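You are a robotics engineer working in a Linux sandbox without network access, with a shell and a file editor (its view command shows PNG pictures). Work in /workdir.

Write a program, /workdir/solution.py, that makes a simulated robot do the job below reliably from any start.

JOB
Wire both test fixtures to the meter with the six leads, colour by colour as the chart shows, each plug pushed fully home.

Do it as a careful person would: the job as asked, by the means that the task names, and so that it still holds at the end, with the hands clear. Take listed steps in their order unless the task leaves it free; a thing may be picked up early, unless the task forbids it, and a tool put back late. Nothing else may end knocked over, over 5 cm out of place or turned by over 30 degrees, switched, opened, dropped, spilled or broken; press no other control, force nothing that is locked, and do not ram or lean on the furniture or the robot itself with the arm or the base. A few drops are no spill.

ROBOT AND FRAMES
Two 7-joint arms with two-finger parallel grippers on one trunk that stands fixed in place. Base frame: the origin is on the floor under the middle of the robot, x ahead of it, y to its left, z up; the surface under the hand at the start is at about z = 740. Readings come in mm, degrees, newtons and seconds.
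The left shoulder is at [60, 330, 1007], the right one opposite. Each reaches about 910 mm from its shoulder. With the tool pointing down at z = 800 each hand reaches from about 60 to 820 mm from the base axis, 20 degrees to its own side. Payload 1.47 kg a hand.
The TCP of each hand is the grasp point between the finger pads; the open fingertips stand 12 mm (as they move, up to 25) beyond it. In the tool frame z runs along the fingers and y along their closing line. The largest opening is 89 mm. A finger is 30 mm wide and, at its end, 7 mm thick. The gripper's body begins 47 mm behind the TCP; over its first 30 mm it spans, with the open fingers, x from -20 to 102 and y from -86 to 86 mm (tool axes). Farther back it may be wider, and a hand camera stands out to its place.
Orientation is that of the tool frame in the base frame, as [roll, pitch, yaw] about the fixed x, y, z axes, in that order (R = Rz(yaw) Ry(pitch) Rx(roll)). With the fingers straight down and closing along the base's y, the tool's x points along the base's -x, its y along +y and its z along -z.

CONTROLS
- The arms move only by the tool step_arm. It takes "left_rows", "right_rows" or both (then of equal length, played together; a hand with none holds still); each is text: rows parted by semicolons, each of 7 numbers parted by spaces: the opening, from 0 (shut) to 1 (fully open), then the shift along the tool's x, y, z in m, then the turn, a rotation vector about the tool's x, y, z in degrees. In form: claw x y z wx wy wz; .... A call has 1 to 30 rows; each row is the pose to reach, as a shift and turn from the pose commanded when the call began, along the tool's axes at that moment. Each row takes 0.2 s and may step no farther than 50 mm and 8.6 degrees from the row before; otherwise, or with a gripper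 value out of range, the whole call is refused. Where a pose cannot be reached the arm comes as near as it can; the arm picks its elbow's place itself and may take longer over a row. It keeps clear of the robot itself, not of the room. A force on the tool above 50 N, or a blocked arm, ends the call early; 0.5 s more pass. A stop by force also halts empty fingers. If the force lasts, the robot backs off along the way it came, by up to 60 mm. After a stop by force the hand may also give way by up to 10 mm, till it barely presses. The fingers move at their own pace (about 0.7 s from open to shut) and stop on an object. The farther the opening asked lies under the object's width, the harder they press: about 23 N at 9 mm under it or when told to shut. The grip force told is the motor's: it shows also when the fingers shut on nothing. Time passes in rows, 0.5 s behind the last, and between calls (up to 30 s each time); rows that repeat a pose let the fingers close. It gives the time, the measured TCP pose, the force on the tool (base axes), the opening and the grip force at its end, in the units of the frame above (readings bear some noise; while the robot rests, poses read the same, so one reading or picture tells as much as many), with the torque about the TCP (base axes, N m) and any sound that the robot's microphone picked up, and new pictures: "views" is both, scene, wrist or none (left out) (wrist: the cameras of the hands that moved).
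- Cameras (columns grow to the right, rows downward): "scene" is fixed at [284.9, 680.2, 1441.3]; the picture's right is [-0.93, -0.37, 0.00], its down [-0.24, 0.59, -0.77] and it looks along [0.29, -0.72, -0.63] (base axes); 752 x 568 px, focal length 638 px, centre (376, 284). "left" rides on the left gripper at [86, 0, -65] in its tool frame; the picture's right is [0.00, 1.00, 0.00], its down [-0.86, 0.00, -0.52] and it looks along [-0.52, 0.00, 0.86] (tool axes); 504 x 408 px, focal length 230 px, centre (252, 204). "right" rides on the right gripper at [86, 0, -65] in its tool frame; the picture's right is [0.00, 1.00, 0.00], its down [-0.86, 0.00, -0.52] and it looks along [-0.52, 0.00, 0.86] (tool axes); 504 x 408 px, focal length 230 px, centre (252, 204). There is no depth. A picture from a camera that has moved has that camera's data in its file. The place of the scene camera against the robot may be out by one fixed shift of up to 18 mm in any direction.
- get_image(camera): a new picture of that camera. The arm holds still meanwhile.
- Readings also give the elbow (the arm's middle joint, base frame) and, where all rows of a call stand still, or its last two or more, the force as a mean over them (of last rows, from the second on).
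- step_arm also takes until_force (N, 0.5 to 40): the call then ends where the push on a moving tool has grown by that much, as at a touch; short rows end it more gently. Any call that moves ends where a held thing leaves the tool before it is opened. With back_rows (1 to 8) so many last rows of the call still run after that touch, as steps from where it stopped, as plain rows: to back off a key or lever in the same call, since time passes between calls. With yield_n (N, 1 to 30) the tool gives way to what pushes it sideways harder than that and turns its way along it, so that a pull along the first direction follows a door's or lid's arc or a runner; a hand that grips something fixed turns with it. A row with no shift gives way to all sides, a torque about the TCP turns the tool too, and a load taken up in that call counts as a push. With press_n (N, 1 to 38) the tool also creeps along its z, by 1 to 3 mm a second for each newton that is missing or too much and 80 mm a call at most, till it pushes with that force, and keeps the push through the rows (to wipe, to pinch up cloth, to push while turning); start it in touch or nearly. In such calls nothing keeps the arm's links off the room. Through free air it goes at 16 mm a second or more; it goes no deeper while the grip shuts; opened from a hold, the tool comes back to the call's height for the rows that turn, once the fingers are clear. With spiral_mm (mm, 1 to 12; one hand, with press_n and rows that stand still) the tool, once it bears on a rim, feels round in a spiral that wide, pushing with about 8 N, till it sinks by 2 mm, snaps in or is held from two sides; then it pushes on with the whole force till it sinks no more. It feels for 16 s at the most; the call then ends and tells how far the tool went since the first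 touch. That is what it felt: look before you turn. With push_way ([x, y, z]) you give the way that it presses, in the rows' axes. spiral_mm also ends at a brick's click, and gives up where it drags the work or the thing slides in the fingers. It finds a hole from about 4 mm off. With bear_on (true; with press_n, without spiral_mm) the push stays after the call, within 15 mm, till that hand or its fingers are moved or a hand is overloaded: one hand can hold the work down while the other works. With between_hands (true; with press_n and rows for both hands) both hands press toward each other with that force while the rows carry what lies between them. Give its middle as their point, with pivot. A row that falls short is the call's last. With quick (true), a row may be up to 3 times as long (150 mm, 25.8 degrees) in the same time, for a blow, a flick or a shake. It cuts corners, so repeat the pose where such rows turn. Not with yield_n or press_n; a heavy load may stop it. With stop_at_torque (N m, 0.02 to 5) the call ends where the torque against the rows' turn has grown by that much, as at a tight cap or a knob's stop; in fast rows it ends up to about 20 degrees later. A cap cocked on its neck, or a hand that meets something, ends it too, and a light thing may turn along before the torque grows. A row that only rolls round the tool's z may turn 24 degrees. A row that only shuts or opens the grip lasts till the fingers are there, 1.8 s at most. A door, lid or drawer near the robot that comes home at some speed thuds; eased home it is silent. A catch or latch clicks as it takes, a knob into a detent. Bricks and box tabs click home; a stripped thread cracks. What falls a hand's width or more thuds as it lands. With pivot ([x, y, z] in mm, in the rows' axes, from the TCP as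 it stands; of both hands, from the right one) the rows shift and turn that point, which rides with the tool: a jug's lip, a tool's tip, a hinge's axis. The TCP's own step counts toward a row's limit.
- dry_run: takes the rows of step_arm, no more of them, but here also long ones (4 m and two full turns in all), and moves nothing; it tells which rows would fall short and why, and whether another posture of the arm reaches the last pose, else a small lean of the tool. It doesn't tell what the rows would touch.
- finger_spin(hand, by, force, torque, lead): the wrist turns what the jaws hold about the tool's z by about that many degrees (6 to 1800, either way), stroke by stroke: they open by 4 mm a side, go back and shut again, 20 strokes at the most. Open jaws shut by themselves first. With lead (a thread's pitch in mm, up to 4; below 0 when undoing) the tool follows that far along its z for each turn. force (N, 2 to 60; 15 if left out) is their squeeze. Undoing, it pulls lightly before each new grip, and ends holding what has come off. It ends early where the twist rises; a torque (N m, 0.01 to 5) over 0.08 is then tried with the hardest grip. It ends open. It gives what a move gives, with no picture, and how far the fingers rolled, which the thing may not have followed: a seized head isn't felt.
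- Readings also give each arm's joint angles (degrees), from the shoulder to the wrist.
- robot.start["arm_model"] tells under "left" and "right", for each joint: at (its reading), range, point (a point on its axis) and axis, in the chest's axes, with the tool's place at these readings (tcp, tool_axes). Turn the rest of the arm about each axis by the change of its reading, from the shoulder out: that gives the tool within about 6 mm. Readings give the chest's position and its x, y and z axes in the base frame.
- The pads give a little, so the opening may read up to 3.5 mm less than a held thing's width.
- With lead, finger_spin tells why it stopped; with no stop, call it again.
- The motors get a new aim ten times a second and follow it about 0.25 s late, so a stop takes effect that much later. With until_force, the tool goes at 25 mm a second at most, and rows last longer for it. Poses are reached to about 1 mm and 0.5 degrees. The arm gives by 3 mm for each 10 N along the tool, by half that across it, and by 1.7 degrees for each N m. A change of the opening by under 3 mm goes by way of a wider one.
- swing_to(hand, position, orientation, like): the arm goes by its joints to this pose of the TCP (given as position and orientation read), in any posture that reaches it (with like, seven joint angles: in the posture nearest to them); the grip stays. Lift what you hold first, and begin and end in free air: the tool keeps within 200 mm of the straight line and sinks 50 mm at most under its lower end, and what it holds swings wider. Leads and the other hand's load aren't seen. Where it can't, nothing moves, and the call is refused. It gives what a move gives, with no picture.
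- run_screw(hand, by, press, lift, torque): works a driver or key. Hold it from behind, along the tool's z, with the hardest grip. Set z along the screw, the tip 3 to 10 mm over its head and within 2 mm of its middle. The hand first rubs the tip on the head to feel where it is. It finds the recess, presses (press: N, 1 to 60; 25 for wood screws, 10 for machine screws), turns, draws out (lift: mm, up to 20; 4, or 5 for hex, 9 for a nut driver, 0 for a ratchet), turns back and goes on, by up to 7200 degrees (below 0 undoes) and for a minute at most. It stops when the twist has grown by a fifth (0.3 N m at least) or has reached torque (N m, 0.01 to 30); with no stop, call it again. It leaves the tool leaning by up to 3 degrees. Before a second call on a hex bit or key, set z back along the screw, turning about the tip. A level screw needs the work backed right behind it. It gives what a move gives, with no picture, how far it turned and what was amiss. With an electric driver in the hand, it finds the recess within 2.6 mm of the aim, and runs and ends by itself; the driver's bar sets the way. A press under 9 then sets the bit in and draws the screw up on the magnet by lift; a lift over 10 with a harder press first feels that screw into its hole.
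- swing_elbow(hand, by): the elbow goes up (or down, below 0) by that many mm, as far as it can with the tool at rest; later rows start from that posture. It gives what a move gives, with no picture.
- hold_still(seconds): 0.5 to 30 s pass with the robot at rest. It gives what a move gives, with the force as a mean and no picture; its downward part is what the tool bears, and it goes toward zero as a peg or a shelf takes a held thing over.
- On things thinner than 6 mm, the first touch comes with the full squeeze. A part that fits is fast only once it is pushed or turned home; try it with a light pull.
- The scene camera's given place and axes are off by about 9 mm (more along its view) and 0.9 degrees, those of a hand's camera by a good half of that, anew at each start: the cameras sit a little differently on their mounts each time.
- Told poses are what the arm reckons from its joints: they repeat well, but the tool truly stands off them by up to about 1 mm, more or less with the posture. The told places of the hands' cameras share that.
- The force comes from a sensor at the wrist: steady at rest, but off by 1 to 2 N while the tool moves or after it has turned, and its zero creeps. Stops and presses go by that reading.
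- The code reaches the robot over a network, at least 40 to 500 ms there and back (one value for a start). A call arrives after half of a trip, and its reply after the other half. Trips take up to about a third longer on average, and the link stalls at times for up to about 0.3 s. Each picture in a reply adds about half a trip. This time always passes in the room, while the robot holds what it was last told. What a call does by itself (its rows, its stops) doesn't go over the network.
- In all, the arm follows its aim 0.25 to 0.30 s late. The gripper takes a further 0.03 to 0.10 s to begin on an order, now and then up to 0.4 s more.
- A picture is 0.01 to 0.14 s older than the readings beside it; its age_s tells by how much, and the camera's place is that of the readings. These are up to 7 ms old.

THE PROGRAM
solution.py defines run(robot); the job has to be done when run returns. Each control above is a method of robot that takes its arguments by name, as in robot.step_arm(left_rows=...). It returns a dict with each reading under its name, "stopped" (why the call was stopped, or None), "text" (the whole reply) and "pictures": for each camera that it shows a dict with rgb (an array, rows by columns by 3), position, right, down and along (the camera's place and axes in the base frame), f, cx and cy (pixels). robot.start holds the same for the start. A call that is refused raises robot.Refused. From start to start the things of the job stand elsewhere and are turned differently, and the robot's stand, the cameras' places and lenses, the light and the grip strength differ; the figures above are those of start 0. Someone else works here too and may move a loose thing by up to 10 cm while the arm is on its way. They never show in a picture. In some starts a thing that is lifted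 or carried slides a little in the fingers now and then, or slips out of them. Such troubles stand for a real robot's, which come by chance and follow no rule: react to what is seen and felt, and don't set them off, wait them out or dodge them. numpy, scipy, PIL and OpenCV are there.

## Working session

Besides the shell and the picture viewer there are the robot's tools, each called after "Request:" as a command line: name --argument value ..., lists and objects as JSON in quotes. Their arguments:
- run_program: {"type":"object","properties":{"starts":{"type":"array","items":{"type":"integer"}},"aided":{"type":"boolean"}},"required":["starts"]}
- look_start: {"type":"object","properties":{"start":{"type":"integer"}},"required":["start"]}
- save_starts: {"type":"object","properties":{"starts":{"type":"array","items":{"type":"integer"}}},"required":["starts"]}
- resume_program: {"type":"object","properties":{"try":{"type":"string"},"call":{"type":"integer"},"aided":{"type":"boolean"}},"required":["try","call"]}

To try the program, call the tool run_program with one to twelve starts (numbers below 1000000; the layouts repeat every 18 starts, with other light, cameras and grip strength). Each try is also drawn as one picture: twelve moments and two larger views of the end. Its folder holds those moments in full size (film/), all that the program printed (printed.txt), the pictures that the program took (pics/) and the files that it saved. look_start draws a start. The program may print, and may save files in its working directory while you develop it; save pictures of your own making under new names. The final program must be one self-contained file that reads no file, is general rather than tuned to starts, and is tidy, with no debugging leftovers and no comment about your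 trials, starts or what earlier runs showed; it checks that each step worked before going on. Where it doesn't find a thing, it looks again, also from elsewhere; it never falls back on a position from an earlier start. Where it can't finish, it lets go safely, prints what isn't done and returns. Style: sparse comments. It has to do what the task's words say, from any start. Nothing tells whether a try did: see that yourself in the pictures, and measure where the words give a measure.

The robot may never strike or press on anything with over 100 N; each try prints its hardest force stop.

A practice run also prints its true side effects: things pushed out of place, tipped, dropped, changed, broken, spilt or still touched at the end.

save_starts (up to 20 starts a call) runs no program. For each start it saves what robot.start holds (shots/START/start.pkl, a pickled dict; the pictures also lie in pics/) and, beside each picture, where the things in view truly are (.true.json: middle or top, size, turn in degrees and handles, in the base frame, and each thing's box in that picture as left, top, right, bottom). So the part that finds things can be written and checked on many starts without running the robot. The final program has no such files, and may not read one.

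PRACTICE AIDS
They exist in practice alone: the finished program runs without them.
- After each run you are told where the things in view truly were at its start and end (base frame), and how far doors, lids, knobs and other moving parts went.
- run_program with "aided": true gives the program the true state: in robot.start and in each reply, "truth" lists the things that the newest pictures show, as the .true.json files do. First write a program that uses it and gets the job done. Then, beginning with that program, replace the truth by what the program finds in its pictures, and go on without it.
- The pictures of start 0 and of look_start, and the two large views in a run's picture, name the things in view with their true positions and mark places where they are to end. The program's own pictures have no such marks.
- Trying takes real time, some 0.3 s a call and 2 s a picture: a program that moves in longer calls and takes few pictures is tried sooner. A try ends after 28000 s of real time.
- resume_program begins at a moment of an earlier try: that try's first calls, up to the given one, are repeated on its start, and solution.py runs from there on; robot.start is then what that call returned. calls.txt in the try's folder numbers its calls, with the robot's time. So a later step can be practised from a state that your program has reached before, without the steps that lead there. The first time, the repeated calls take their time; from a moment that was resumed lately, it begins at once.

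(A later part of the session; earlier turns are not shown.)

```bash
cd /workdir && cp -r src src_023 && wc -l src/* && cat src/a_head.py src/b_rig.py
```

```text
  116 src/a_head.py
  162 src/b_rig.py
  252 src/c_plug.py
  127 src/d_cable.py
  186 src/e_hand.py
  265 src/f_bench.py
  526 src/g_job.py
   59 src/z_debug.py
 1693 total
"""Wires two test fixtures to the meter with six banana leads. Lengths in mm, angles in degrees."""
import contextlib
import functools
import itertools
import re
from dataclasses import dataclass

import cv2
import numpy as np
from scipy import ndimage
from scipy.optimize import least_squares
from scipy.spatial.transform import Rotation

# The chart: lead colours of each group of sockets, from left to right.
FIXTURE_COLOURS = {"A": ("red", "black", "yellow"), "B": ("yellow", "black", "red")}
METER_COLOURS = ("red", "black", "yellow")

PITCH, RING_R, SOCKET_HEIGHT = 36.0, 10.5, 41.7
PIN, BARREL, TAIL = 18.0, 30.0, 10.5
PIN_R, BARREL_R, TAIL_R, END_R = 2.0, 6.3, 4.5, 2.6
CABLE = 420.0
FINGER_REACH, FINGER_HALF, FINGER_THICK = 24.0, 15.0, 7.0
OPENING, FULL_OPEN = 21.0, 89.0
ROUGH_TABLE_Z = 740.0
UP = np.array([0.0, 0.0, 1.0])


class Setback(Exception):
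    """A step did not work out."""


def heading(yaw, pitch=0.0):
    a, b = np.radians(yaw), np.radians(pitch)
    return np.array([np.cos(a) * np.cos(b), np.sin(a) * np.cos(b), np.sin(b)])


def yaw_of(v):
    return float(np.degrees(np.arctan2(v[1], v[0])))


def wrap(angle):
    return (angle + 180.0) % 360.0 - 180.0


def flat_distance(a, b):
    return float(np.hypot(a[0] - b[0], a[1] - b[1]))


def gap(points, others):
    """The least level distance between two sets of points."""
    return float(np.linalg.norm(points[:, None, :2] - others[:, :2], axis=2).min())


def at_height(point, z):
    return np.array([point[0], point[1], z], float)


def lattice(*spans):
    """All sums of steps along some directions, each given as (direction, first, last, spacing)."""
    rows = [np.outer(np.arange(first, last + spacing / 2, spacing), way) for way, first, last, spacing in spans]
    return functools.reduce(lambda sums, row: (sums[:, None] + row).reshape(-1, 3), rows)


class View:
    """A hand camera's picture, placed with the estimated error of its mount."""

    def __init__(self, picture, mount, tcp, tool, width):
        self.rgb = np.asarray(picture["rgb"], np.float32)
        self.tcp, self.tool, self.width = tcp, tool, width
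        self.f = picture["f"]
        self.centre = np.array([picture["cx"], picture["cy"]]) - 0.5
        self.told_position = np.asarray(picture["position"], float)
        self.told_axes = np.array([picture[k] for k in ("right", "down", "along")], float).T
        self.remount(mount)

    def remount(self, mount):
        self.position = self.told_position + self.told_axes @ mount[:3]
        self.axes = self.told_axes @ Rotation.from_rotvec(mount[3:], degrees=True).as_matrix()
        return self

    def project(self, points):
        q = (points - self.position) @ self.axes
        return q[..., :2] / np.maximum(q[..., 2:], 1.0) * self.f + self.centre

    def meet(self, pixels, z):
        """Where the rays through these pixels reach that height."""
        rays = np.c_[(pixels - self.centre) / self.f, np.ones(len(pixels))] @ self.axes.T
        return self.position + rays * (z - self.position[2]) / np.minimum(rays[:, 2:], -1e-3)

    def sample(self, image, points, outside=np.nan):
        return read_pixels(image, self.project(points), outside)

    def cover(self, solids):
        """Mask of the pixels taken by convex solids, each given by its corners."""
        mask = np.zeros(self.rgb.shape[:2], np.float32)
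        for corners in solids:
            pixels = np.clip(self.project(corners), -2e4, 2e4).astype(np.int32)
            cv2.fillConvexPoly(mask, cv2.convexHull(pixels), 1.0)
        return mask

    def fingers(self, margin):
        inner, half = self.width / 2 - margin, FINGER_HALF + margin
        reach = FINGER_REACH - 12 * (self.width / FULL_OPEN) ** 3
        levels = ((reach + margin, 10), (reach - 34, 22), (-47, 70))
        return [self.tcp + np.array([(x, side * y, z) for x in (-half, half) for z, thick in levels
                                     for y in (inner, inner + thick + 2 * margin)]) @ self.tool.T for side in (-1, 1)]


def read_pixels(image, pixels, outside=np.nan):
    grid = np.clip(pixels, -1e4, 1e4).astype(np.float32).reshape(-1, pixels.shape[-2], 2)
    out = cv2.remap(image, grid, None, cv2.INTER_LINEAR, borderValue=(outside,) * 4)
    return out.reshape(pixels.shape[:-1] + image.shape[2:])


def ramp(value, low, high):
    return np.clip((value - low) / (high - low), 0, 1)


# ---------------------------------------------------------------- meter and fixtures

@dataclass
class Box:
    """An instrument case; centre is the middle of the row of sockets on its front."""
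    name: str
    centre: np.ndarray
    yaw: float

    @property
    def is_meter(self):
        return self.name == "meter"

    @property
    def offsets(self):
        return PITCH * np.array([3, 2, 1, -1, -2, -3] if self.is_meter else [1, 0, -1])

    @property
    def size(self):
        """Half width, depth, and height over the sockets."""
        return (134.0, 160.0, 68.0) if self.is_meter else (68.0, 120.0, 38.0)

    def sockets(self):
        return self.centre + np.outer(self.offsets, heading(self.yaw + 90))

    def corners(self, margin=0.0):
        half, depth, top = self.size
        return np.array([self.centre + d * heading(self.yaw) + s * heading(self.yaw + 90) + h * UP
                         for d in (-margin, depth) for s in (-half - margin, half + margin)
                         for h in (-SOCKET_HEIGHT, top)])

    def distance(self, points):
        """Level distance of points from the case."""
        half, depth, _ = self.size
        q = points[..., :2] - self.centre[:2]
        d, s = q @ heading(self.yaw)[:2], q @ heading(self.yaw + 90)[:2]
        return np.hypot(np.maximum(np.maximum(-d, d - depth), 0), np.maximum(np.abs(s) - half, 0))


def panel_template(box, cell):
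    """A coarse drawing of a case's front, and the heights of its rows."""
    paint = {"red": (0.9, 0.2, 0.2), "black": (0.17, 0.17, 0.2), "yellow": (1.05, 0.9, 0.15), None: (0.55, 0.58, 0.65)}
    half = box.size[0] - 6
    heights = np.arange(44.0 if box.is_meter else 34.0, -33, -cell)
    s, h = np.meshgrid(np.arange(-half, half + 0.1, cell), heights)
    image = np.ones(s.shape + (3,), np.float32)
    for offset, colour in zip(box.offsets, METER_COLOURS * 2 if box.is_meter else [None] * 3):
        image[np.hypot(s - offset, h) < RING_R] = paint[colour]
        image[np.hypot(s - offset, h) < 2.5] = 0.25
        image[(np.abs(s - offset) < 4.5) & (np.abs(h + 21) < 6)] = 0.65
    if box.is_meter:
        image[(np.abs(np.abs(s) - 2 * PITCH) < 40) & (np.abs(h - 30.5) < 9.5)] = 0.17
    else:
        image[(np.abs(s) < 39) & (h > 24)] = 0.62
    return cv2.GaussianBlur(image, (0, 0), 0.7), heights


def find_panel(view, name, around, depth_range, side_range, yaws):
    """Sweeps upright planes through the picture; gives the case that matches best."""
    cell = 2.0
    template, heights = panel_template(Box(name, around, 0.0), cell)
    half = (template.shape[1] - 1) * cell / 2
    sides = np.arange(-side_range - half, side_range + half, cell)
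    best, best_score = None, 0.3
    for yaw in yaws:
        ahead, left = heading(yaw), heading(yaw + 90)
        strip = around + sides[None, :, None] * left + heights[:, None, None] * UP
        for depth in np.arange(-depth_range, depth_range, 3.0):
            seen = view.sample(view.rgb, strip + depth * ahead, 0.0)
            scores = cv2.matchTemplate(seen, template, cv2.TM_CCOEFF_NORMED)[0]
            k = scores.argmax()
            if scores[k] > best_score and seen[:, k:k + template.shape[1]].std() > 4:
                best, best_score = Box(name, around + depth * ahead + (sides[k] + half) * left, float(yaw)), scores[k]
    if not best:
        raise Setback("a front panel was not seen")
    LOG("panel %.2f" % best_score)  # DEBUG
    return best


def find_rings(view, box, search, arc=360):
    """Pixel centres of a case's socket rings, by their index, going by so many degrees of their top."""
    blue = np.ascontiguousarray(view.rgb[..., 2])
    left = heading(box.yaw + 90)
    turn = np.radians(90 + np.arange(4.5 - arc / 2, arc / 2, 9))
    spokes = np.outer(np.cos(turn), left) + np.outer(np.sin(turn), UP)
    steps = np.arange(-search, search + 0.1)
    shifts = (steps[:, None, None] * left + steps[None, :, None] * UP).reshape(-1, 3)
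    radii = np.arange(RING_R - 3.5, RING_R + 3.5, 0.1)
    shape = np.c_[np.ones(len(turn)), np.cos(turn), np.sin(turn), np.cos(2 * turn), np.sin(2 * turn)]
    shape[:, 3:] *= arc == 360
    found = {}
    for index, point in enumerate(box.sockets()):
        outer, inner = (view.sample(blue, (point + shifts)[:, None] + r * spokes) for r in (RING_R + 2.5, RING_R - 2.5))
        contrast = np.percentile(np.nan_to_num(np.log((outer + 5) / (inner + 5))), 15, axis=1)
        if contrast.max() < 0.08:
            continue
        point = point + shifts[contrast.argmax()]
        for _ in range(3):
            profiles = view.sample(blue, point + radii[None, :, None] * spokes[:, None], 0.0)
            edge = radii[ndimage.gaussian_filter1d(profiles, 6, axis=1, order=1, mode="nearest").argmax(axis=1)]
            fit = np.linalg.lstsq(shape, edge, rcond=None)[0]
            point = point + fit[1] * left + fit[2] * UP
        if np.std(edge - shape @ fit) < 0.45 and abs(fit[0] - RING_R) < 1.0 and np.hypot(*fit[3:]) < 0.8:
            found[index] = view.project(point)
    return found


def adjust(sightings, boxes, mount):
    """Fits a camera's mount and the cases' places to ring sightings: (view, case name, rings)."""
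    names = list(boxes)
    begin = np.r_[mount, boxes[names[0]].centre[2], np.ravel([[*boxes[n].centre[:2], boxes[n].yaw] for n in names])]

    def placed(x):
        return {n: Box(n, at_height(row, x[6]), row[2]) for n, row in zip(names, x[7:].reshape(-1, 3))}

    def misses(x):
        cases = placed(x)
        return np.concatenate([(view.remount(x[:6]).project(cases[name].sockets()[list(rings)])
                                - list(rings.values())).ravel() for view, name, rings in sightings])

    def residuals(x):
        return np.r_[misses(x) / 0.3, x[:3] / 3.5, x[3:6] / 0.4, (x[6] - ROUGH_TABLE_Z - SOCKET_HEIGHT) / 3,
                     (x[7:] - begin[7:]) / 30]

    x = least_squares(residuals, begin, loss="soft_l1").x
    return x[:6], placed(x), float(np.percentile(np.abs(misses(x)), 80))


def find_again(view, box):
    """A case's place from one view with a known mount; its sockets may hold plugs."""
    rings = find_rings(view, box, 9, 216)
    if len(rings) < 2:
        box = find_panel(view, box.name, box.centre, 110, 110, box.yaw + np.arange(-30, 31, 5))
        rings = find_rings(view, box, 9, 216)
    if len(rings) < 2:
        raise Setback("too few sockets were seen")
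    points = view.meet(np.array(list(rings.values())), box.centre[2])
    left, centre = np.polyfit(box.offsets[list(rings)], points, 1)
    return Box(box.name, centre, yaw_of(left) - 90)


def find_hole(view, point, yaw, ring_is_black):
    """The socket's hole near the expected point, at the same height; None if it isn't seen."""
    left = heading(yaw + 90)
    s, h = np.meshgrid(*[np.arange(-4.5, 4.6, 0.3)] * 2)
    r = np.hypot(s, h)
    keep = (r < 4.5) & (h > -2.6)
    rim = 1.0 if ring_is_black else 0.7
    model = rim * ramp(r, 1.6, 2.8) + (-1.0 if ring_is_black else 0.3) * ramp(r, 2.7, 3.9)
    model = model[keep] - model[keep].mean()
    steps = np.arange(-3.5, 3.6, 0.2)
    centres = point + (steps[:, None, None] * left + steps[None, :, None] * UP).reshape(-1, 3)
    patch = np.outer(s[keep], left) + np.outer(h[keep], UP)
    seen = view.sample(0.7 * view.rgb[..., 0] + 0.3 * view.rgb[..., 1], centres[:, None] + patch, 0.0)
    seen = seen - seen.mean(axis=1, keepdims=True)
    scores = seen @ model / (np.linalg.norm(seen, axis=1) * np.linalg.norm(model) + 1e-6)
    LOG("      hole score %.2f" % scores.max())  # DEBUG
    if scores.max() < 0.55:
        return None
    return view.meet(view.project(centres), point[2])[scores.argmax()]
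```

```bash
cd /workdir && cat src/g_job.py
```

```text
# ---------------------------------------------------------------- the job

HOVER_HEIGHT, CARRY_HEIGHT, OVER_CASES = 55.0, 60.0, 150.0
STANDOFF = 14.0
# The middle of the space that is searched for the meter.
ROUGH_METER = np.array([650.0, -60.0, ROUGH_TABLE_Z + SOCKET_HEIGHT])
SURVEY_OFFSETS = ((0, 0, 0), (0, 120, 0), (0, -120, 0), (90, 0, 0), (-70, 0, 0))
# Camera places for finding the leads: before the meter, toward the side in work, over the table.
VIEWPOINTS = ((245, 185, 320), (230, 60, 290), (230, 310, 290), (300, 150, 340), (150, 330, 320), (245, -90, 320))


@dataclass
class Held:
    """A plug in the fingers: its shoulder in the tool frame, and the tool's tilt at which it lies level."""
    colour: str
    shoulder: np.ndarray
    tilt: float

    @staticmethod
    def of(plug, hand):
        return Held(plug.colour, (plug.shoulder - hand.tcp) @ hand.axes, hand.pose.tilt - plug.pitch)

    def plug(self, hand):
        return Plug(self.colour, hand.tcp + hand.axes @ self.shoulder, hand.pose.yaw, hand.pose.tilt - self.tilt)

    def pose(self, tip, yaw, lean):
        axes = tool_axes(yaw, self.tilt, lean)
        return Pose(tip - PIN * heading(yaw) + axes @ (FINGER_REACH * UP - self.shoulder), yaw, self.tilt, lean)


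def own_axes(plug):
    """Forward and sideways, as fit_outline takes them."""
    return np.array([[*heading(plug.yaw), 0, 0], [*heading(plug.yaw + 90), 0, 0]])


class Job:
    def __init__(self, robot):
        self.failures = (Setback, robot.Refused)
        self.hands = {"A": Hand(robot, "left"), "B": Hand(robot, "right")}
        self.bench = Bench(self.hands)
        self.active = None
        self.taken_from = None
        self.mates = {}
        self.missed = []
        DBG['job'] = self  # DEBUG

    def travel(self, hand, goal, opening=None):
        start = hand.pose
        near = self.bench.clearance(np.linspace(start.nip, goal.nip, 20))
        z = hand.table + (OVER_CASES if near < 100 else CARRY_HEIGHT + 10)
        if start.nip[2] < hand.table + HOVER_HEIGHT - 10:
            hand.move(start.at_height(hand.table + CARRY_HEIGHT), step=20)
        via = [pose.at_height(z) for pose in (hand.pose, goal) if pose.nip[2] < z - 2]
        hand.move(*via, goal, opening=opening, step=45, settle=1)

    def go_aloft(self, hand, pose):
        """Goes to a pose high over the table and takes up a free posture there."""
        with contextlib.suppress(Setback):
            self.travel(hand, pose, FULL_OPEN)
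        if hand.pose.nip[2] < hand.table + OVER_CASES:
            raise Setback("the hand did not come clear")
        if not (hand.is_at(pose) and hand.elbow_is_out):
            hand.swing(pose)

    def park(self, hand):
        self.go_aloft(hand, Pose(np.array([380.0, hand.sign * 400.0, hand.table + 290]), hand.sign * 30.0, 0.0))

    def stand_ready(self, hand):
        meter = self.bench.boxes["meter"].centre if self.bench.boxes else ROUGH_METER
        nip = at_height(meter + [-170, hand.sign * 120, 0], hand.table + 220)
        self.go_aloft(hand, hand.within_reach(Pose(nip, 0.0, 0.0)))

    def use(self, hand):
        if self.active is not hand:
            for other in self.hands.values():
                if other is not hand:
                    self.park(other)
            self.active = hand
            self.stand_ready(hand)

    def measure(self, name, offset):
        """Finds the meter and one fixture, and measures them together with that side's camera mount."""
        hand, known = self.hands[name], self.bench.boxes
        self.use(hand)
        middle = ROUGH_METER + offset
        if known:
            middle[1] += known["meter"].centre[1] - ROUGH_METER[1]
        self.travel(hand, camera_pose(middle + [-370, hand.sign * 130, 180], 0.0, 30.0), FULL_OPEN)
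        views = [hand.look()]
        meter = find_panel(views[0], "meter", middle, 150, 220, np.arange(-12, 13, 4))
        known.setdefault("meter", meter)
        ahead, aside = heading(meter.yaw), hand.sign * heading(meter.yaw + 90)
        self.travel(hand, camera_pose(meter.centre + 190 * aside - 250 * ahead + 120 * UP + offset / 3, meter.yaw, 32.0))
        views.append(hand.look())
        boxes = {"meter": meter, name: find_panel(views[1], name, meter.centre + 275 * aside + offset / 2, 70, 70,
                                                  meter.yaw + np.arange(-36, 37, 6))}

        def fit(search, needed):
            sightings = [(v, n, find_rings(v.remount(hand.mount), b, search)) for v in views for n, b in boxes.items()]
            if any(sum(len(rings) for _, n, rings in sightings if n == box) < needed for box in boxes):
                raise Setback("too few sockets were seen")
            mount, fitted, miss = adjust([s for s in sightings if s[2]], boxes, hand.mount)
            LOG("  fit", [len(s[2]) for s in sightings], mount, [np.r_[b.centre, b.yaw] for b in fitted.values()], "%.2f" % miss)  # DEBUG
            if miss > 0.8:
                raise Setback("the views of the sockets disagree")
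            hand.mount = mount
            boxes.update(fitted)

        fit(12, 3)
        half = boxes["meter"].centre + 2 * PITCH * aside
        for target, yaw, tilt in ((half, meter.yaw - hand.sign * 25, 25), (half, meter.yaw + hand.sign * 10, 6),
                                  (boxes[name].centre, boxes[name].yaw + hand.sign * 30, 25),
                                  (boxes[name].centre, boxes[name].yaw, 6)):
            back, high = (190, 110) if tilt > 10 else (150, 145)
            hand.move(hand.within_reach(camera_pose(target - back * heading(yaw) + high * UP, yaw, tilt)), settle=1)
            views.append(hand.look())
        fit(7, 8)
        hand.boxes = boxes
        hand.table = boxes["meter"].centre[2] - SOCKET_HEIGHT
        known.update(boxes)
        for k, v in enumerate(views): KEEP("survey%d" % k, v, hand)  # DEBUG

    def survey(self, name):
        for offset in SURVEY_OFFSETS:
            try:
                return self.measure(name, np.array(offset))
            except self.failures as failure:
                print(f"Looking for the meter and fixture {name} again: {failure}")
                self.recover()
        raise Setback(f"the meter or fixture {name} was not found")

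    def overview(self, side, before, aside, height):
        own, meter = self.hands[side], self.bench.boxes["meter"]
        hand = min(self.hands.values(), key=lambda hand: (hand.jammed, hand is not own))
        self.use(hand)
        position = at_height(meter.centre - before * heading(meter.yaw) + own.sign * aside * heading(meter.yaw + 90),
                             hand.table + height)
        yaw = hand.sign * max(0.0, hand.sign * yaw_of(position + [86, 0, 0] - hand.shoulder) - 15)
        self.go_aloft(hand, hand.within_reach(camera_pose(position, yaw, -8.0)))
        plan = self.bench.plan(hand, 380)
        KEEP("over", plan.view, hand, extra=[(p.colour, p.shoulder, p.yaw) for p in self.bench.seated()])  # DEBUG
        return plan

    def loose_ends(self, side, colour, plan, seen):
        """The loose plugs of the lead that belongs to this side, as far as the plan shows them."""
        plugs = [p for p in seen if p.colour == colour and p.score + trace(plan, p, 100)[1] > 1.35]
        LOG("  seen", " ".join("%s(%.0f,%.0f,%.0f|%.2f)" % (p.colour[0], *p.middle[:2], p.yaw, p.score) for p in plugs))  # DEBUG
        filled = [s for s in self.bench.pair(side, colour) if s.filled]
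        if not filled or not plugs:
            count = sum(not s.filled for s in self.bench.sockets if s.colour == colour)
            return sorted(plugs[:count], key=lambda p: -self.hands[side].sign * p.middle[1])[:2]
        support = links(plan, self.bench.seat(filled[0]), plugs)
        LOG("  links", np.round(support * 100))  # DEBUG
        if (side, colour) in self.mates:
            support += [0.15 * ramp(flat_distance(p.middle, self.mates[side, colour].middle), 60, 20) for p in plugs]
        if sum(not s.filled for s in self.bench.sockets if s.colour == colour) == 1:
            support += [p.score for p in plugs]
        return [plugs[support.argmax()]] if support.max() > 0.68 else []

    def find_leads(self, side):
        """For each colour still to be wired here, the plan that shows its lead best and the loose plugs."""
        wanted = {c: sum(not s.filled for s in self.bench.pair(side, c)) for c in self.bench.open_colours(side)}
        found, best = {}, dict.fromkeys(wanted, 0.0)
        for looks, viewpoint in enumerate(VIEWPOINTS):
            plan = self.overview(side, *viewpoint)
            seen = plan.plugs()
            for colour in list(wanted):
                plugs = self.loose_ends(side, colour, plan, seen)
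                worth = sum(1 + plug.score for plug in plugs)
                if worth > best[colour]:
                    found[colour], best[colour] = (plan, plugs), worth
                if len(plugs) == wanted[colour] and (looks or all(plug.score > 0.7 for plug in plugs)):
                    del wanted[colour]
            if not wanted:
                return found
        plan = self.overview(side, *VIEWPOINTS[0])
        seated = [self.bench.seat(s) for colour in wanted for s in self.bench.pair(side, colour) if s.filled]
        return found or {plug.colour: (plan, [far_end(plan, plug)]) for plug in seated}

    def locate(self, hand, plug):
        """Finds the plug anew from close by; gives it and the room around it."""
        plan = self.bench.plan(hand, 190)
        near = [p for p in plan.plugs(plug.middle) if p.colour == plug.colour and p.score > 0.5]
        KEEP("hover", plan.view, hand, near[0] if near else plug, [(p.colour, p.shoulder, p.yaw) for p in self.bench.seated()])  # DEBUG
        if not near:
            raise Setback("the plug is no longer there")
        plug = min(near, key=lambda p: flat_distance(p.middle, plug.middle) - 40 * p.score)
        plug = fit_outline(plan.view, plug, np.eye(5)[[0, 1, 3]], [3, 3, 8], 2.0)
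        CHECK("hover", plug)  # DEBUG
        return plug, Room(plan, plug, self.bench.seated(), 120)

    def touch_down(self, hold, pose):
        """Lowers the fingers onto the table; beside a plug they may also stand on a cable."""
        hand = hold.hand
        if not hand.feel(pose.shifted(-5 * UP), force=4):
            raise Setback("the table was not felt")
        height = hand.pose.nip[2] - pose.nip[2]
        LOG("    touch at %.1f" % height)  # DEBUG
        if height > hand.felt_table + (2.2 if hold.on_cable else 5):
            raise Setback("the fingers came down on something")
        if height < hand.felt_table + 1.5:
            hand.felt_table = (hand.felt_table + 2 * height) / 3
            hand.move(pose.shifted((height + 0.8) * UP))

    def sweep_in(self, hold, entry):
        """Comes down at the entry, goes over to the lead's line and along it, pushing other cables aside."""
        hand, pose, ahead = hold.hand, hold.pose, heading(hold.along)
        along = (entry.nip - pose.nip) @ ahead
        in_line, over = pose.shifted(along * ahead), (hand.felt_table + 2 * BARREL_R + 2) * UP
        hand.move(entry.shifted(52 * UP), opening=hold.opening, step=17, settle=2)
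        if hand.feel(entry.shifted(over), force=5, step=10):
            raise Setback("the fingers came down on something")
        if flat_distance(entry.nip, in_line.nip) > 1 and hand.feel(in_line.shifted(over), force=5):
            raise Setback("a cable does not give way")
        self.touch_down(hold, in_line)
        if abs(along) > 1:
            if hand.feel(pose.at_height(hand.pose.nip[2] + 0.5), force=5):
                raise Setback("a cable does not give way")
            self.touch_down(hold, pose)

    def shut(self, hand):
        """Shuts the fingers; if they catch a cable beside the plug, shuts them again above that cable."""
        self.taken_from = hand.pose
        hand.set_opening(0)
        if hand.width > 13.7:
            LOG("    !wide %.1f" % hand.width)  # DEBUG
            hand.set_opening(OPENING)
            hand.move(hand.pose.shifted(2.8 * UP))
            hand.set_opening(0)
        LOG("    width %.1f" % hand.width)  # DEBUG
        if hand.width < 1:
            raise Setback("the fingers shut on nothing")

    def pick(self, hold, entry, room):
        """Takes hold of a plug, draws it out from under other cables and lifts it a little."""
        hand, pose = hold.hand, hold.pose
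        self.sweep_in(hold, entry)
        self.shut(hand)
        covered = room.around(entry.nip, entry.yaw, NIP_BEHIND_SHOULDER + PIN) < 0
        clear = entry.shifted(-22 * covered * heading(pose.yaw))
        if flat_distance(clear.nip, pose.nip) > 5 and self.bench.admits(hand, clear):
            hand.feel(clear.at_height(hand.pose.nip[2] + 2), force=5, step=5)
            self.taken_from = hand.pose.at_height(self.taken_from.nip[2])
        if not hand.holds_plug:
            raise Setback("the fingers did not close on the plug")
        hand.move(self.taken_from.shifted(22 * UP), step=11, settle=1)

    def gauge(self, hand, colour):
        """Measures how the plug just lifted sits in the fingers."""
        view, pose = hand.look(), hand.pose
        ahead = heading(pose.yaw)
        z = hand.table + BARREL_R + pose.nip[2] - self.taken_from.nip[2]
        plug = Plug(colour, at_height(pose.nip + NIP_BEHIND_SHOULDER * ahead, z), pose.yaw)
        KEEP("grip", view, hand, plug)  # DEBUG
        plug = seek_outline(view, plug, lattice((ahead, -10, 14, 1), (heading(pose.yaw + 90), -1.5, 1.5, 0.5)))
        plug = fit_outline(view, plug, own_axes(plug), [2, 2], 2.0)
        CHECK("grip", plug)  # DEBUG
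        if colour_of(view, plug) != colour or not 12 < (plug.shoulder - pose.nip) @ ahead < 29:
            raise Setback("the plug sits badly in the fingers")
        return Held.of(plug, hand)

    def carry(self, hand, goal):
        """Takes the held plug to the goal, low over the table and along the front of the cases."""
        z = hand.table + CARRY_HEIGHT
        back = -heading(self.bench.boxes["meter"].yaw)

        def in_front(pose):
            while self.bench.clearance(pose.nip) < 75:
                pose = pose.shifted(5 * back)
            return pose

        start, end = hand.pose.at_height(z), goal.at_height(z)
        lane = [start, *(in_front(start.toward(end, share)) for share in (0.0, 0.25, 0.5, 0.75, 1.0)), end]
        if not hand.draw(*lane, goal, force=8, step=22):
            LOG("    !caught", hand.pose.nip, hand.force)  # DEBUG
            raise Setback("the lead is caught")
        hand.move(goal, settle=1)

    def set_down(self, hand):
        hand.feel(hand.pose.at_height(self.taken_from.nip[2] + 0.5), force=4, step=5)
        hand.set_opening(hand.width + 8)
        self.taken_from = None

    def come_clear(self, hand):
        """Lifts the hand; if a cable hangs on the fingers, gives way toward its pull till it drops off."""
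        z = hand.table + 200
        for _ in range(4):
            if hand.pose.nip[2] > z - 5 or not hand.feel(hand.pose.at_height(z), force=5, step=20):
                return
            LOG("    !snagged", hand.pose.nip, hand.force)  # DEBUG
            hand.feel(hand.pose.shifted(30 * heading(yaw_of(hand.force))), force=8, step=10)
        raise Setback("a cable hangs on the fingers")

    def choose_hold(self, room, plug, socket):
        """The freest hold near the plug from which it can be drawn to a better place, and that hold's goal."""
        def cost(hold):
            pose = hold.pose
            return (hold.length / 50 + abs(pose.yaw) / 120 + pose.tilt / 6 + abs(hold.skew) / 20
                    + (hold.hand is not self.active) + 5 * self.misses_at(pose.nip, 28)
                    + np.interp(room.around(pose.nip, pose.yaw, opening=hold.opening), [-1, 2, 7], [13, 2, 0]))

        least, best = np.inf, None
        for hold in sorted(self.bench.holds(plug, room.cable), key=cost)[:30:3]:
            effort, goal = self.bench.best_pull(room, plug, socket, hold, least - cost(hold))
            if goal:
                least, best = cost(hold) + effort, (hold, goal)
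        if not best:
            raise Setback("the lead can't be drawn anywhere")
        return best

    def shift(self, plan, plug, socket):
        """Draws a plug that can't be taken as it lies to a better place."""
        room = Room(plan, plug, self.bench.seated(), 230)
        hold, goal = self.choose_hold(room, plug, socket)
        hand, pose = hold.hand, hold.pose
        LOG("    shift: %s hold %.0f behind, skew %d tilt %d room %.1f, by" % (hand.side, hold.length, hold.skew, pose.tilt, room.around(pose.nip, pose.yaw)), goal.nip - pose.nip, "yaw %.0f turn %.0f" % (pose.yaw, goal.yaw - pose.yaw))  # DEBUG
        self.missed.append(pose.nip)
        self.use(hand)
        self.travel(hand, pose.at_height(hand.table + HOVER_HEIGHT))
        self.sweep_in(hold, pose)
        self.shut(hand)
        KEEP("hold", hand.look(), hand)  # DEBUG
        lift = (20 if hold.stiff and room_for(room, plug) > 0 else 8) * UP
        hand.move(pose.shifted(lift))
        if not hand.draw(goal.shifted(lift), force=5, step=8):
            hand.feel(hand.pose.shifted(-20 * heading(yaw_of(goal.nip - pose.nip))), force=8, step=8)
        KEEP("drawn", hand.look(), hand)  # DEBUG
        self.set_down(hand)
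        self.come_clear(hand)

    def sight(self, hand, held, socket, hole):
        """One look along the plug: where it now sits in the fingers, and where the hole is."""
        if not hand.holds_plug:
            raise Setback("the plug slipped out")
        view, plug = hand.look(), held.plug(hand)
        KEEP("near", view, hand, plug, (hole, socket.box, socket.index))  # DEBUG
        CHECK("carried", plug)  # DEBUG
        axes = own_axes(plug)
        forward, sideways = axes[:, :3] @ (fit_outline(view, plug, axes, [3, 1], 2.5).shoulder - plug.shoulder)
        LOG("    %sslide %.1f %.1f width %.1f" % ("!" * int(abs(forward) > 2), forward, sideways, hand.width))  # DEBUG
        plug.shoulder = plug.shoulder + np.array([forward * (abs(forward) > 2), sideways]) @ axes[:, :3]
        found = find_hole(view, hole, self.bench.seat(socket, hand).yaw, socket.box == "meter" and held.colour == "black")
        return Held.of(plug, hand), hole if found is None else found

    def insert(self, hand, held, socket):
        seat = self.bench.seat(socket, hand)
        hole, ahead, lean = seat.shoulder, heading(seat.yaw), self.bench.lean(socket)
        self.carry(hand, held.pose(hole - STANDOFF * ahead, seat.yaw, lean))
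        for rise in (0.4, 2.0, -1.4):
            held, hole = self.sight(hand, held, socket, hole)
            aim = held.pose(hole + rise * UP, seat.yaw, lean)
            hand.sounds = ""
            hand.move(aim.shifted(-7 * ahead), step=4)
            hand.feel(aim.shifted(-6 * ahead), aim.shifted(12 * ahead), force=8, step=2)
            depth = (held.plug(hand).at(PIN) - hole) @ ahead
            LOG("    %sprobe" % ("!" * int(depth < 10)), held.plug(hand).at(PIN) - hole, hand.force, "tilt %.0f" % held.tilt, hole - seat.shoulder, "lean %.0f" % lean)  # DEBUG
            if depth > 7.5 and hand.holds_plug:
                return self.push_home(hand, socket)
            hand.move(hand.pose.shifted(-(STANDOFF + depth) * ahead), step=6, settle=1)
        raise Setback("the pin did not find the hole")

    def push_home(self, hand, socket):
        """Pushes the held plug in till it snaps; if it doesn't, once more with a grip farther back."""
        seat = self.bench.seat(socket, hand)
        ahead = heading(seat.yaw)
        hand.feel(hand.pose.shifted(22 * ahead), force=16)
        LOG("    push", hand.pose.nip - self.bench.seat(socket, hand).shoulder, hand.force, hand.sounds)  # DEBUG
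        v = hand.look(); KEEP("pushed", v, hand, seat); LOG("    pushed out", stands_out(v, seat))  # DEBUG
        if "snap" not in hand.sounds and stands_out(hand.look(), seat) is None:
            raise Setback("the pin is not in the hole")
        socket.filled, self.taken_from = True, None
        hand.set_opening(OPENING)
        if "snap" not in hand.sounds:
            hand.move(hand.pose.shifted(-6 * ahead))
            hand.set_opening(0)
            hand.feel(hand.pose.shifted(15 * ahead), force=18)
            LOG("    !push again", hand.pose.nip - self.bench.seat(socket, hand).shoulder, hand.force, hand.sounds)  # DEBUG
            hand.set_opening(OPENING)
        clear = hand.pose.shifted(-24 * hand.axes[:, 2])
        hand.move(clear, clear.shifted(36 * UP - 22 * ahead), step=22)
        socket.home = "snap" in hand.sounds

    def misses_at(self, point, radius=18):
        return sum(flat_distance(point, other) < radius for other in self.missed)

    def connect(self, plan, plug, socket):
        """Takes a loose plug to its socket, or first to where it can be taken."""
        LOG("==", socket, plug.middle, plug.yaw)  # DEBUG
        hold = self.bench.way(plug, socket)
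        # After a miss, drawing the lead elsewhere takes turns with sweeping in from other directions.
        side_cost = (2.5, None, 10.0, None, 0.5, None)[self.misses_at(plug.middle) % 6]
        if hold and side_cost and plug.score:
            hand = hold.hand
            self.use(hand)
            self.travel(hand, hold.pose.at_height(hand.table + HOVER_HEIGHT), 0.9 * FULL_OPEN)
            plug, room = self.locate(hand, plug)
            hold = self.bench.way(plug, socket, [hand])
            entry = hold and self.bench.entry(hold, room, side_cost)
            LOG("    %s tilt %s skew %s room %.1f" % (hand.side, hold and hold.pose.tilt, hold and hold.skew, room_for(room, plug)), "entry", entry and (entry.nip - hold.pose.nip) @ own_axes(plug)[:, :3].T)  # DEBUG
            if entry:
                self.pick(hold, entry, room)
                return self.insert(hand, self.gauge(hand, plug.colour), socket)
        self.shift(plan, plug, socket)

    def let_go(self):
        """Lays what the hand still holds back where it was taken from, or else right below."""
        hand = self.active
        if self.taken_from and hand.width > 1 and hand.pose.nip[2] > hand.table + 12:
            if flat_distance(hand.pose.nip, self.taken_from.nip) > 5:
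                hand.feel(hand.pose.shifted(-20 * heading(hand.pose.yaw)), force=6, step=8)
                with contextlib.suppress(Setback):
                    self.carry(hand, self.taken_from.shifted(15 * UP))
            self.set_down(hand)
        if hand.opening == 0:
            hand.set_opening(max(hand.width + 6, OPENING))
        self.taken_from = None

    def recover(self):
        if self.active:
            with contextlib.suppress(*self.failures):
                self.let_go()
                self.come_clear(self.active)
                self.stand_ready(self.active)

    def wire(self, side):
        for _ in range(14):
            if not self.bench.open_colours(side):
                return
            plug = None
            try:
                leads = self.find_leads(side)
                if not leads:
                    return
                plug, socket = best_move([first_stage(self.bench, side, *lead) for lead in leads.values()],
                                         lambda p: 0.45 * self.misses_at(p.middle))
                plan, plugs = leads[plug.colour]
                self.mates.update({(side, p.colour): p for p in plugs if p is not plug})
                self.connect(plan, plug, socket)
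                if socket.home:
                    continue
            except self.failures as failure:
                LOG("    !SETBACK", failure)  # DEBUG
                KEEP("fail", self.active.look(), self.active)  # DEBUG
                self.missed += [plug.middle] if plug else []
                self.recover()
            self.check(side)

    def check(self, side):
        for box in (side, "meter"):
            try:
                self.inspect(side, box)
            except self.failures as failure:
                print(f"Checking side {side}: {failure}")
                self.recover()

    def look_over(self, sockets, aside):
        """Looks down on a group of sockets; gives the hand and how far each plug stands out, None where there is none."""
        own = self.hands[sockets[0].side]
        seat = self.bench.seat(sockets[1])
        position = seat.shoulder + aside * heading(seat.yaw + 90) + 150 * UP
        options = [(hand, camera_pose(position - (125 + 2 * tilt) * heading(seat.yaw), seat.yaw, tilt))
                   for hand in (own, *self.hands.values()) for tilt in (0, 8, 16)]
        hand, pose = next(((hand, pose) for hand, pose in options if hand.can_take(pose) and not hand.jammed), options[2])
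        self.use(hand)
        self.travel(hand, hand.within_reach(pose), FULL_OPEN)
        view = hand.look()
        KEEP("check", view, hand, extra=[(p.colour, p.shoulder, p.yaw) for p in (self.bench.seat(s, hand) for s in sockets)])  # DEBUG
        with contextlib.suppress(Setback):
            self.bench.follow_box(sockets[0].box, hand, view)
        return hand, [stands_out(view, self.bench.seat(socket, hand)) for socket in sockets]

    def inspect(self, side, box):
        """Notes which plugs of a group are home, and pushes in those that stand out."""
        sockets = [s for s in self.bench.sockets if (s.side, s.box) == (side, box)]
        hand, gaps = self.look_over(sockets, 0)
        if any(socket.filled != (out is not None) for socket, out in zip(sockets, gaps)):
            hand, gaps = self.look_over(sockets, 25 * hand.sign)
        for socket, out in zip(sockets, gaps):
            if socket.filled != (out is not None) or (out or 0) > 1.5: LOG("    !check", socket, out)  # DEBUG
            socket.filled = out is not None
            socket.home = socket.filled and out < (2.2 if socket.home else 1.2)
        for socket, out in zip(sockets, gaps):
            if socket.filled and not socket.home and not hand.jammed:
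                self.press(hand, socket, out)

    def press(self, hand, socket, out):
        ahead = heading(self.bench.seat(socket, hand).yaw)
        poses = [self.bench.seat_pose(hand, socket, tilt).shifted(1.5 * UP - (out + 3) * ahead) for tilt in GRIP_TILTS]
        pose = next(filter(hand.can_take, poses), poses[-1])
        self.travel(hand, pose.shifted(45 * UP - 20 * ahead), OPENING)
        hand.move(pose.shifted(-22 * pose.axes[:, 2]), step=12)
        if hand.feel(pose, force=4):
            raise Setback("the fingers came down on something")
        hand.sounds = ""
        hand.set_opening(0)
        self.push_home(hand, socket)

    def work(self):
        for side in "AB":
            self.survey(side)
        for _ in range(4):
            for side in "BA":
                self.wire(side)
            for side in "AB":
                self.check(side)
            if all(socket.home for socket in self.bench.sockets):
                return

    def run(self):
        try:
            self.work()
            for side in "BA": self.overview(side, *VIEWPOINTS[0])  # DEBUG
        except self.failures as failure:
            print(f"Stopped: {failure}")
        self.recover()
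        with contextlib.suppress(*self.failures):
            self.park(self.active or self.hands["A"])
        left = [str(socket) for socket in self.bench.sockets if not socket.home]
        print("Not done: " + ", ".join(left) if left else "All twelve plugs are home.")


def run(robot):
    robot = Spy(robot)  # DEBUG
    Job(robot).run()
```

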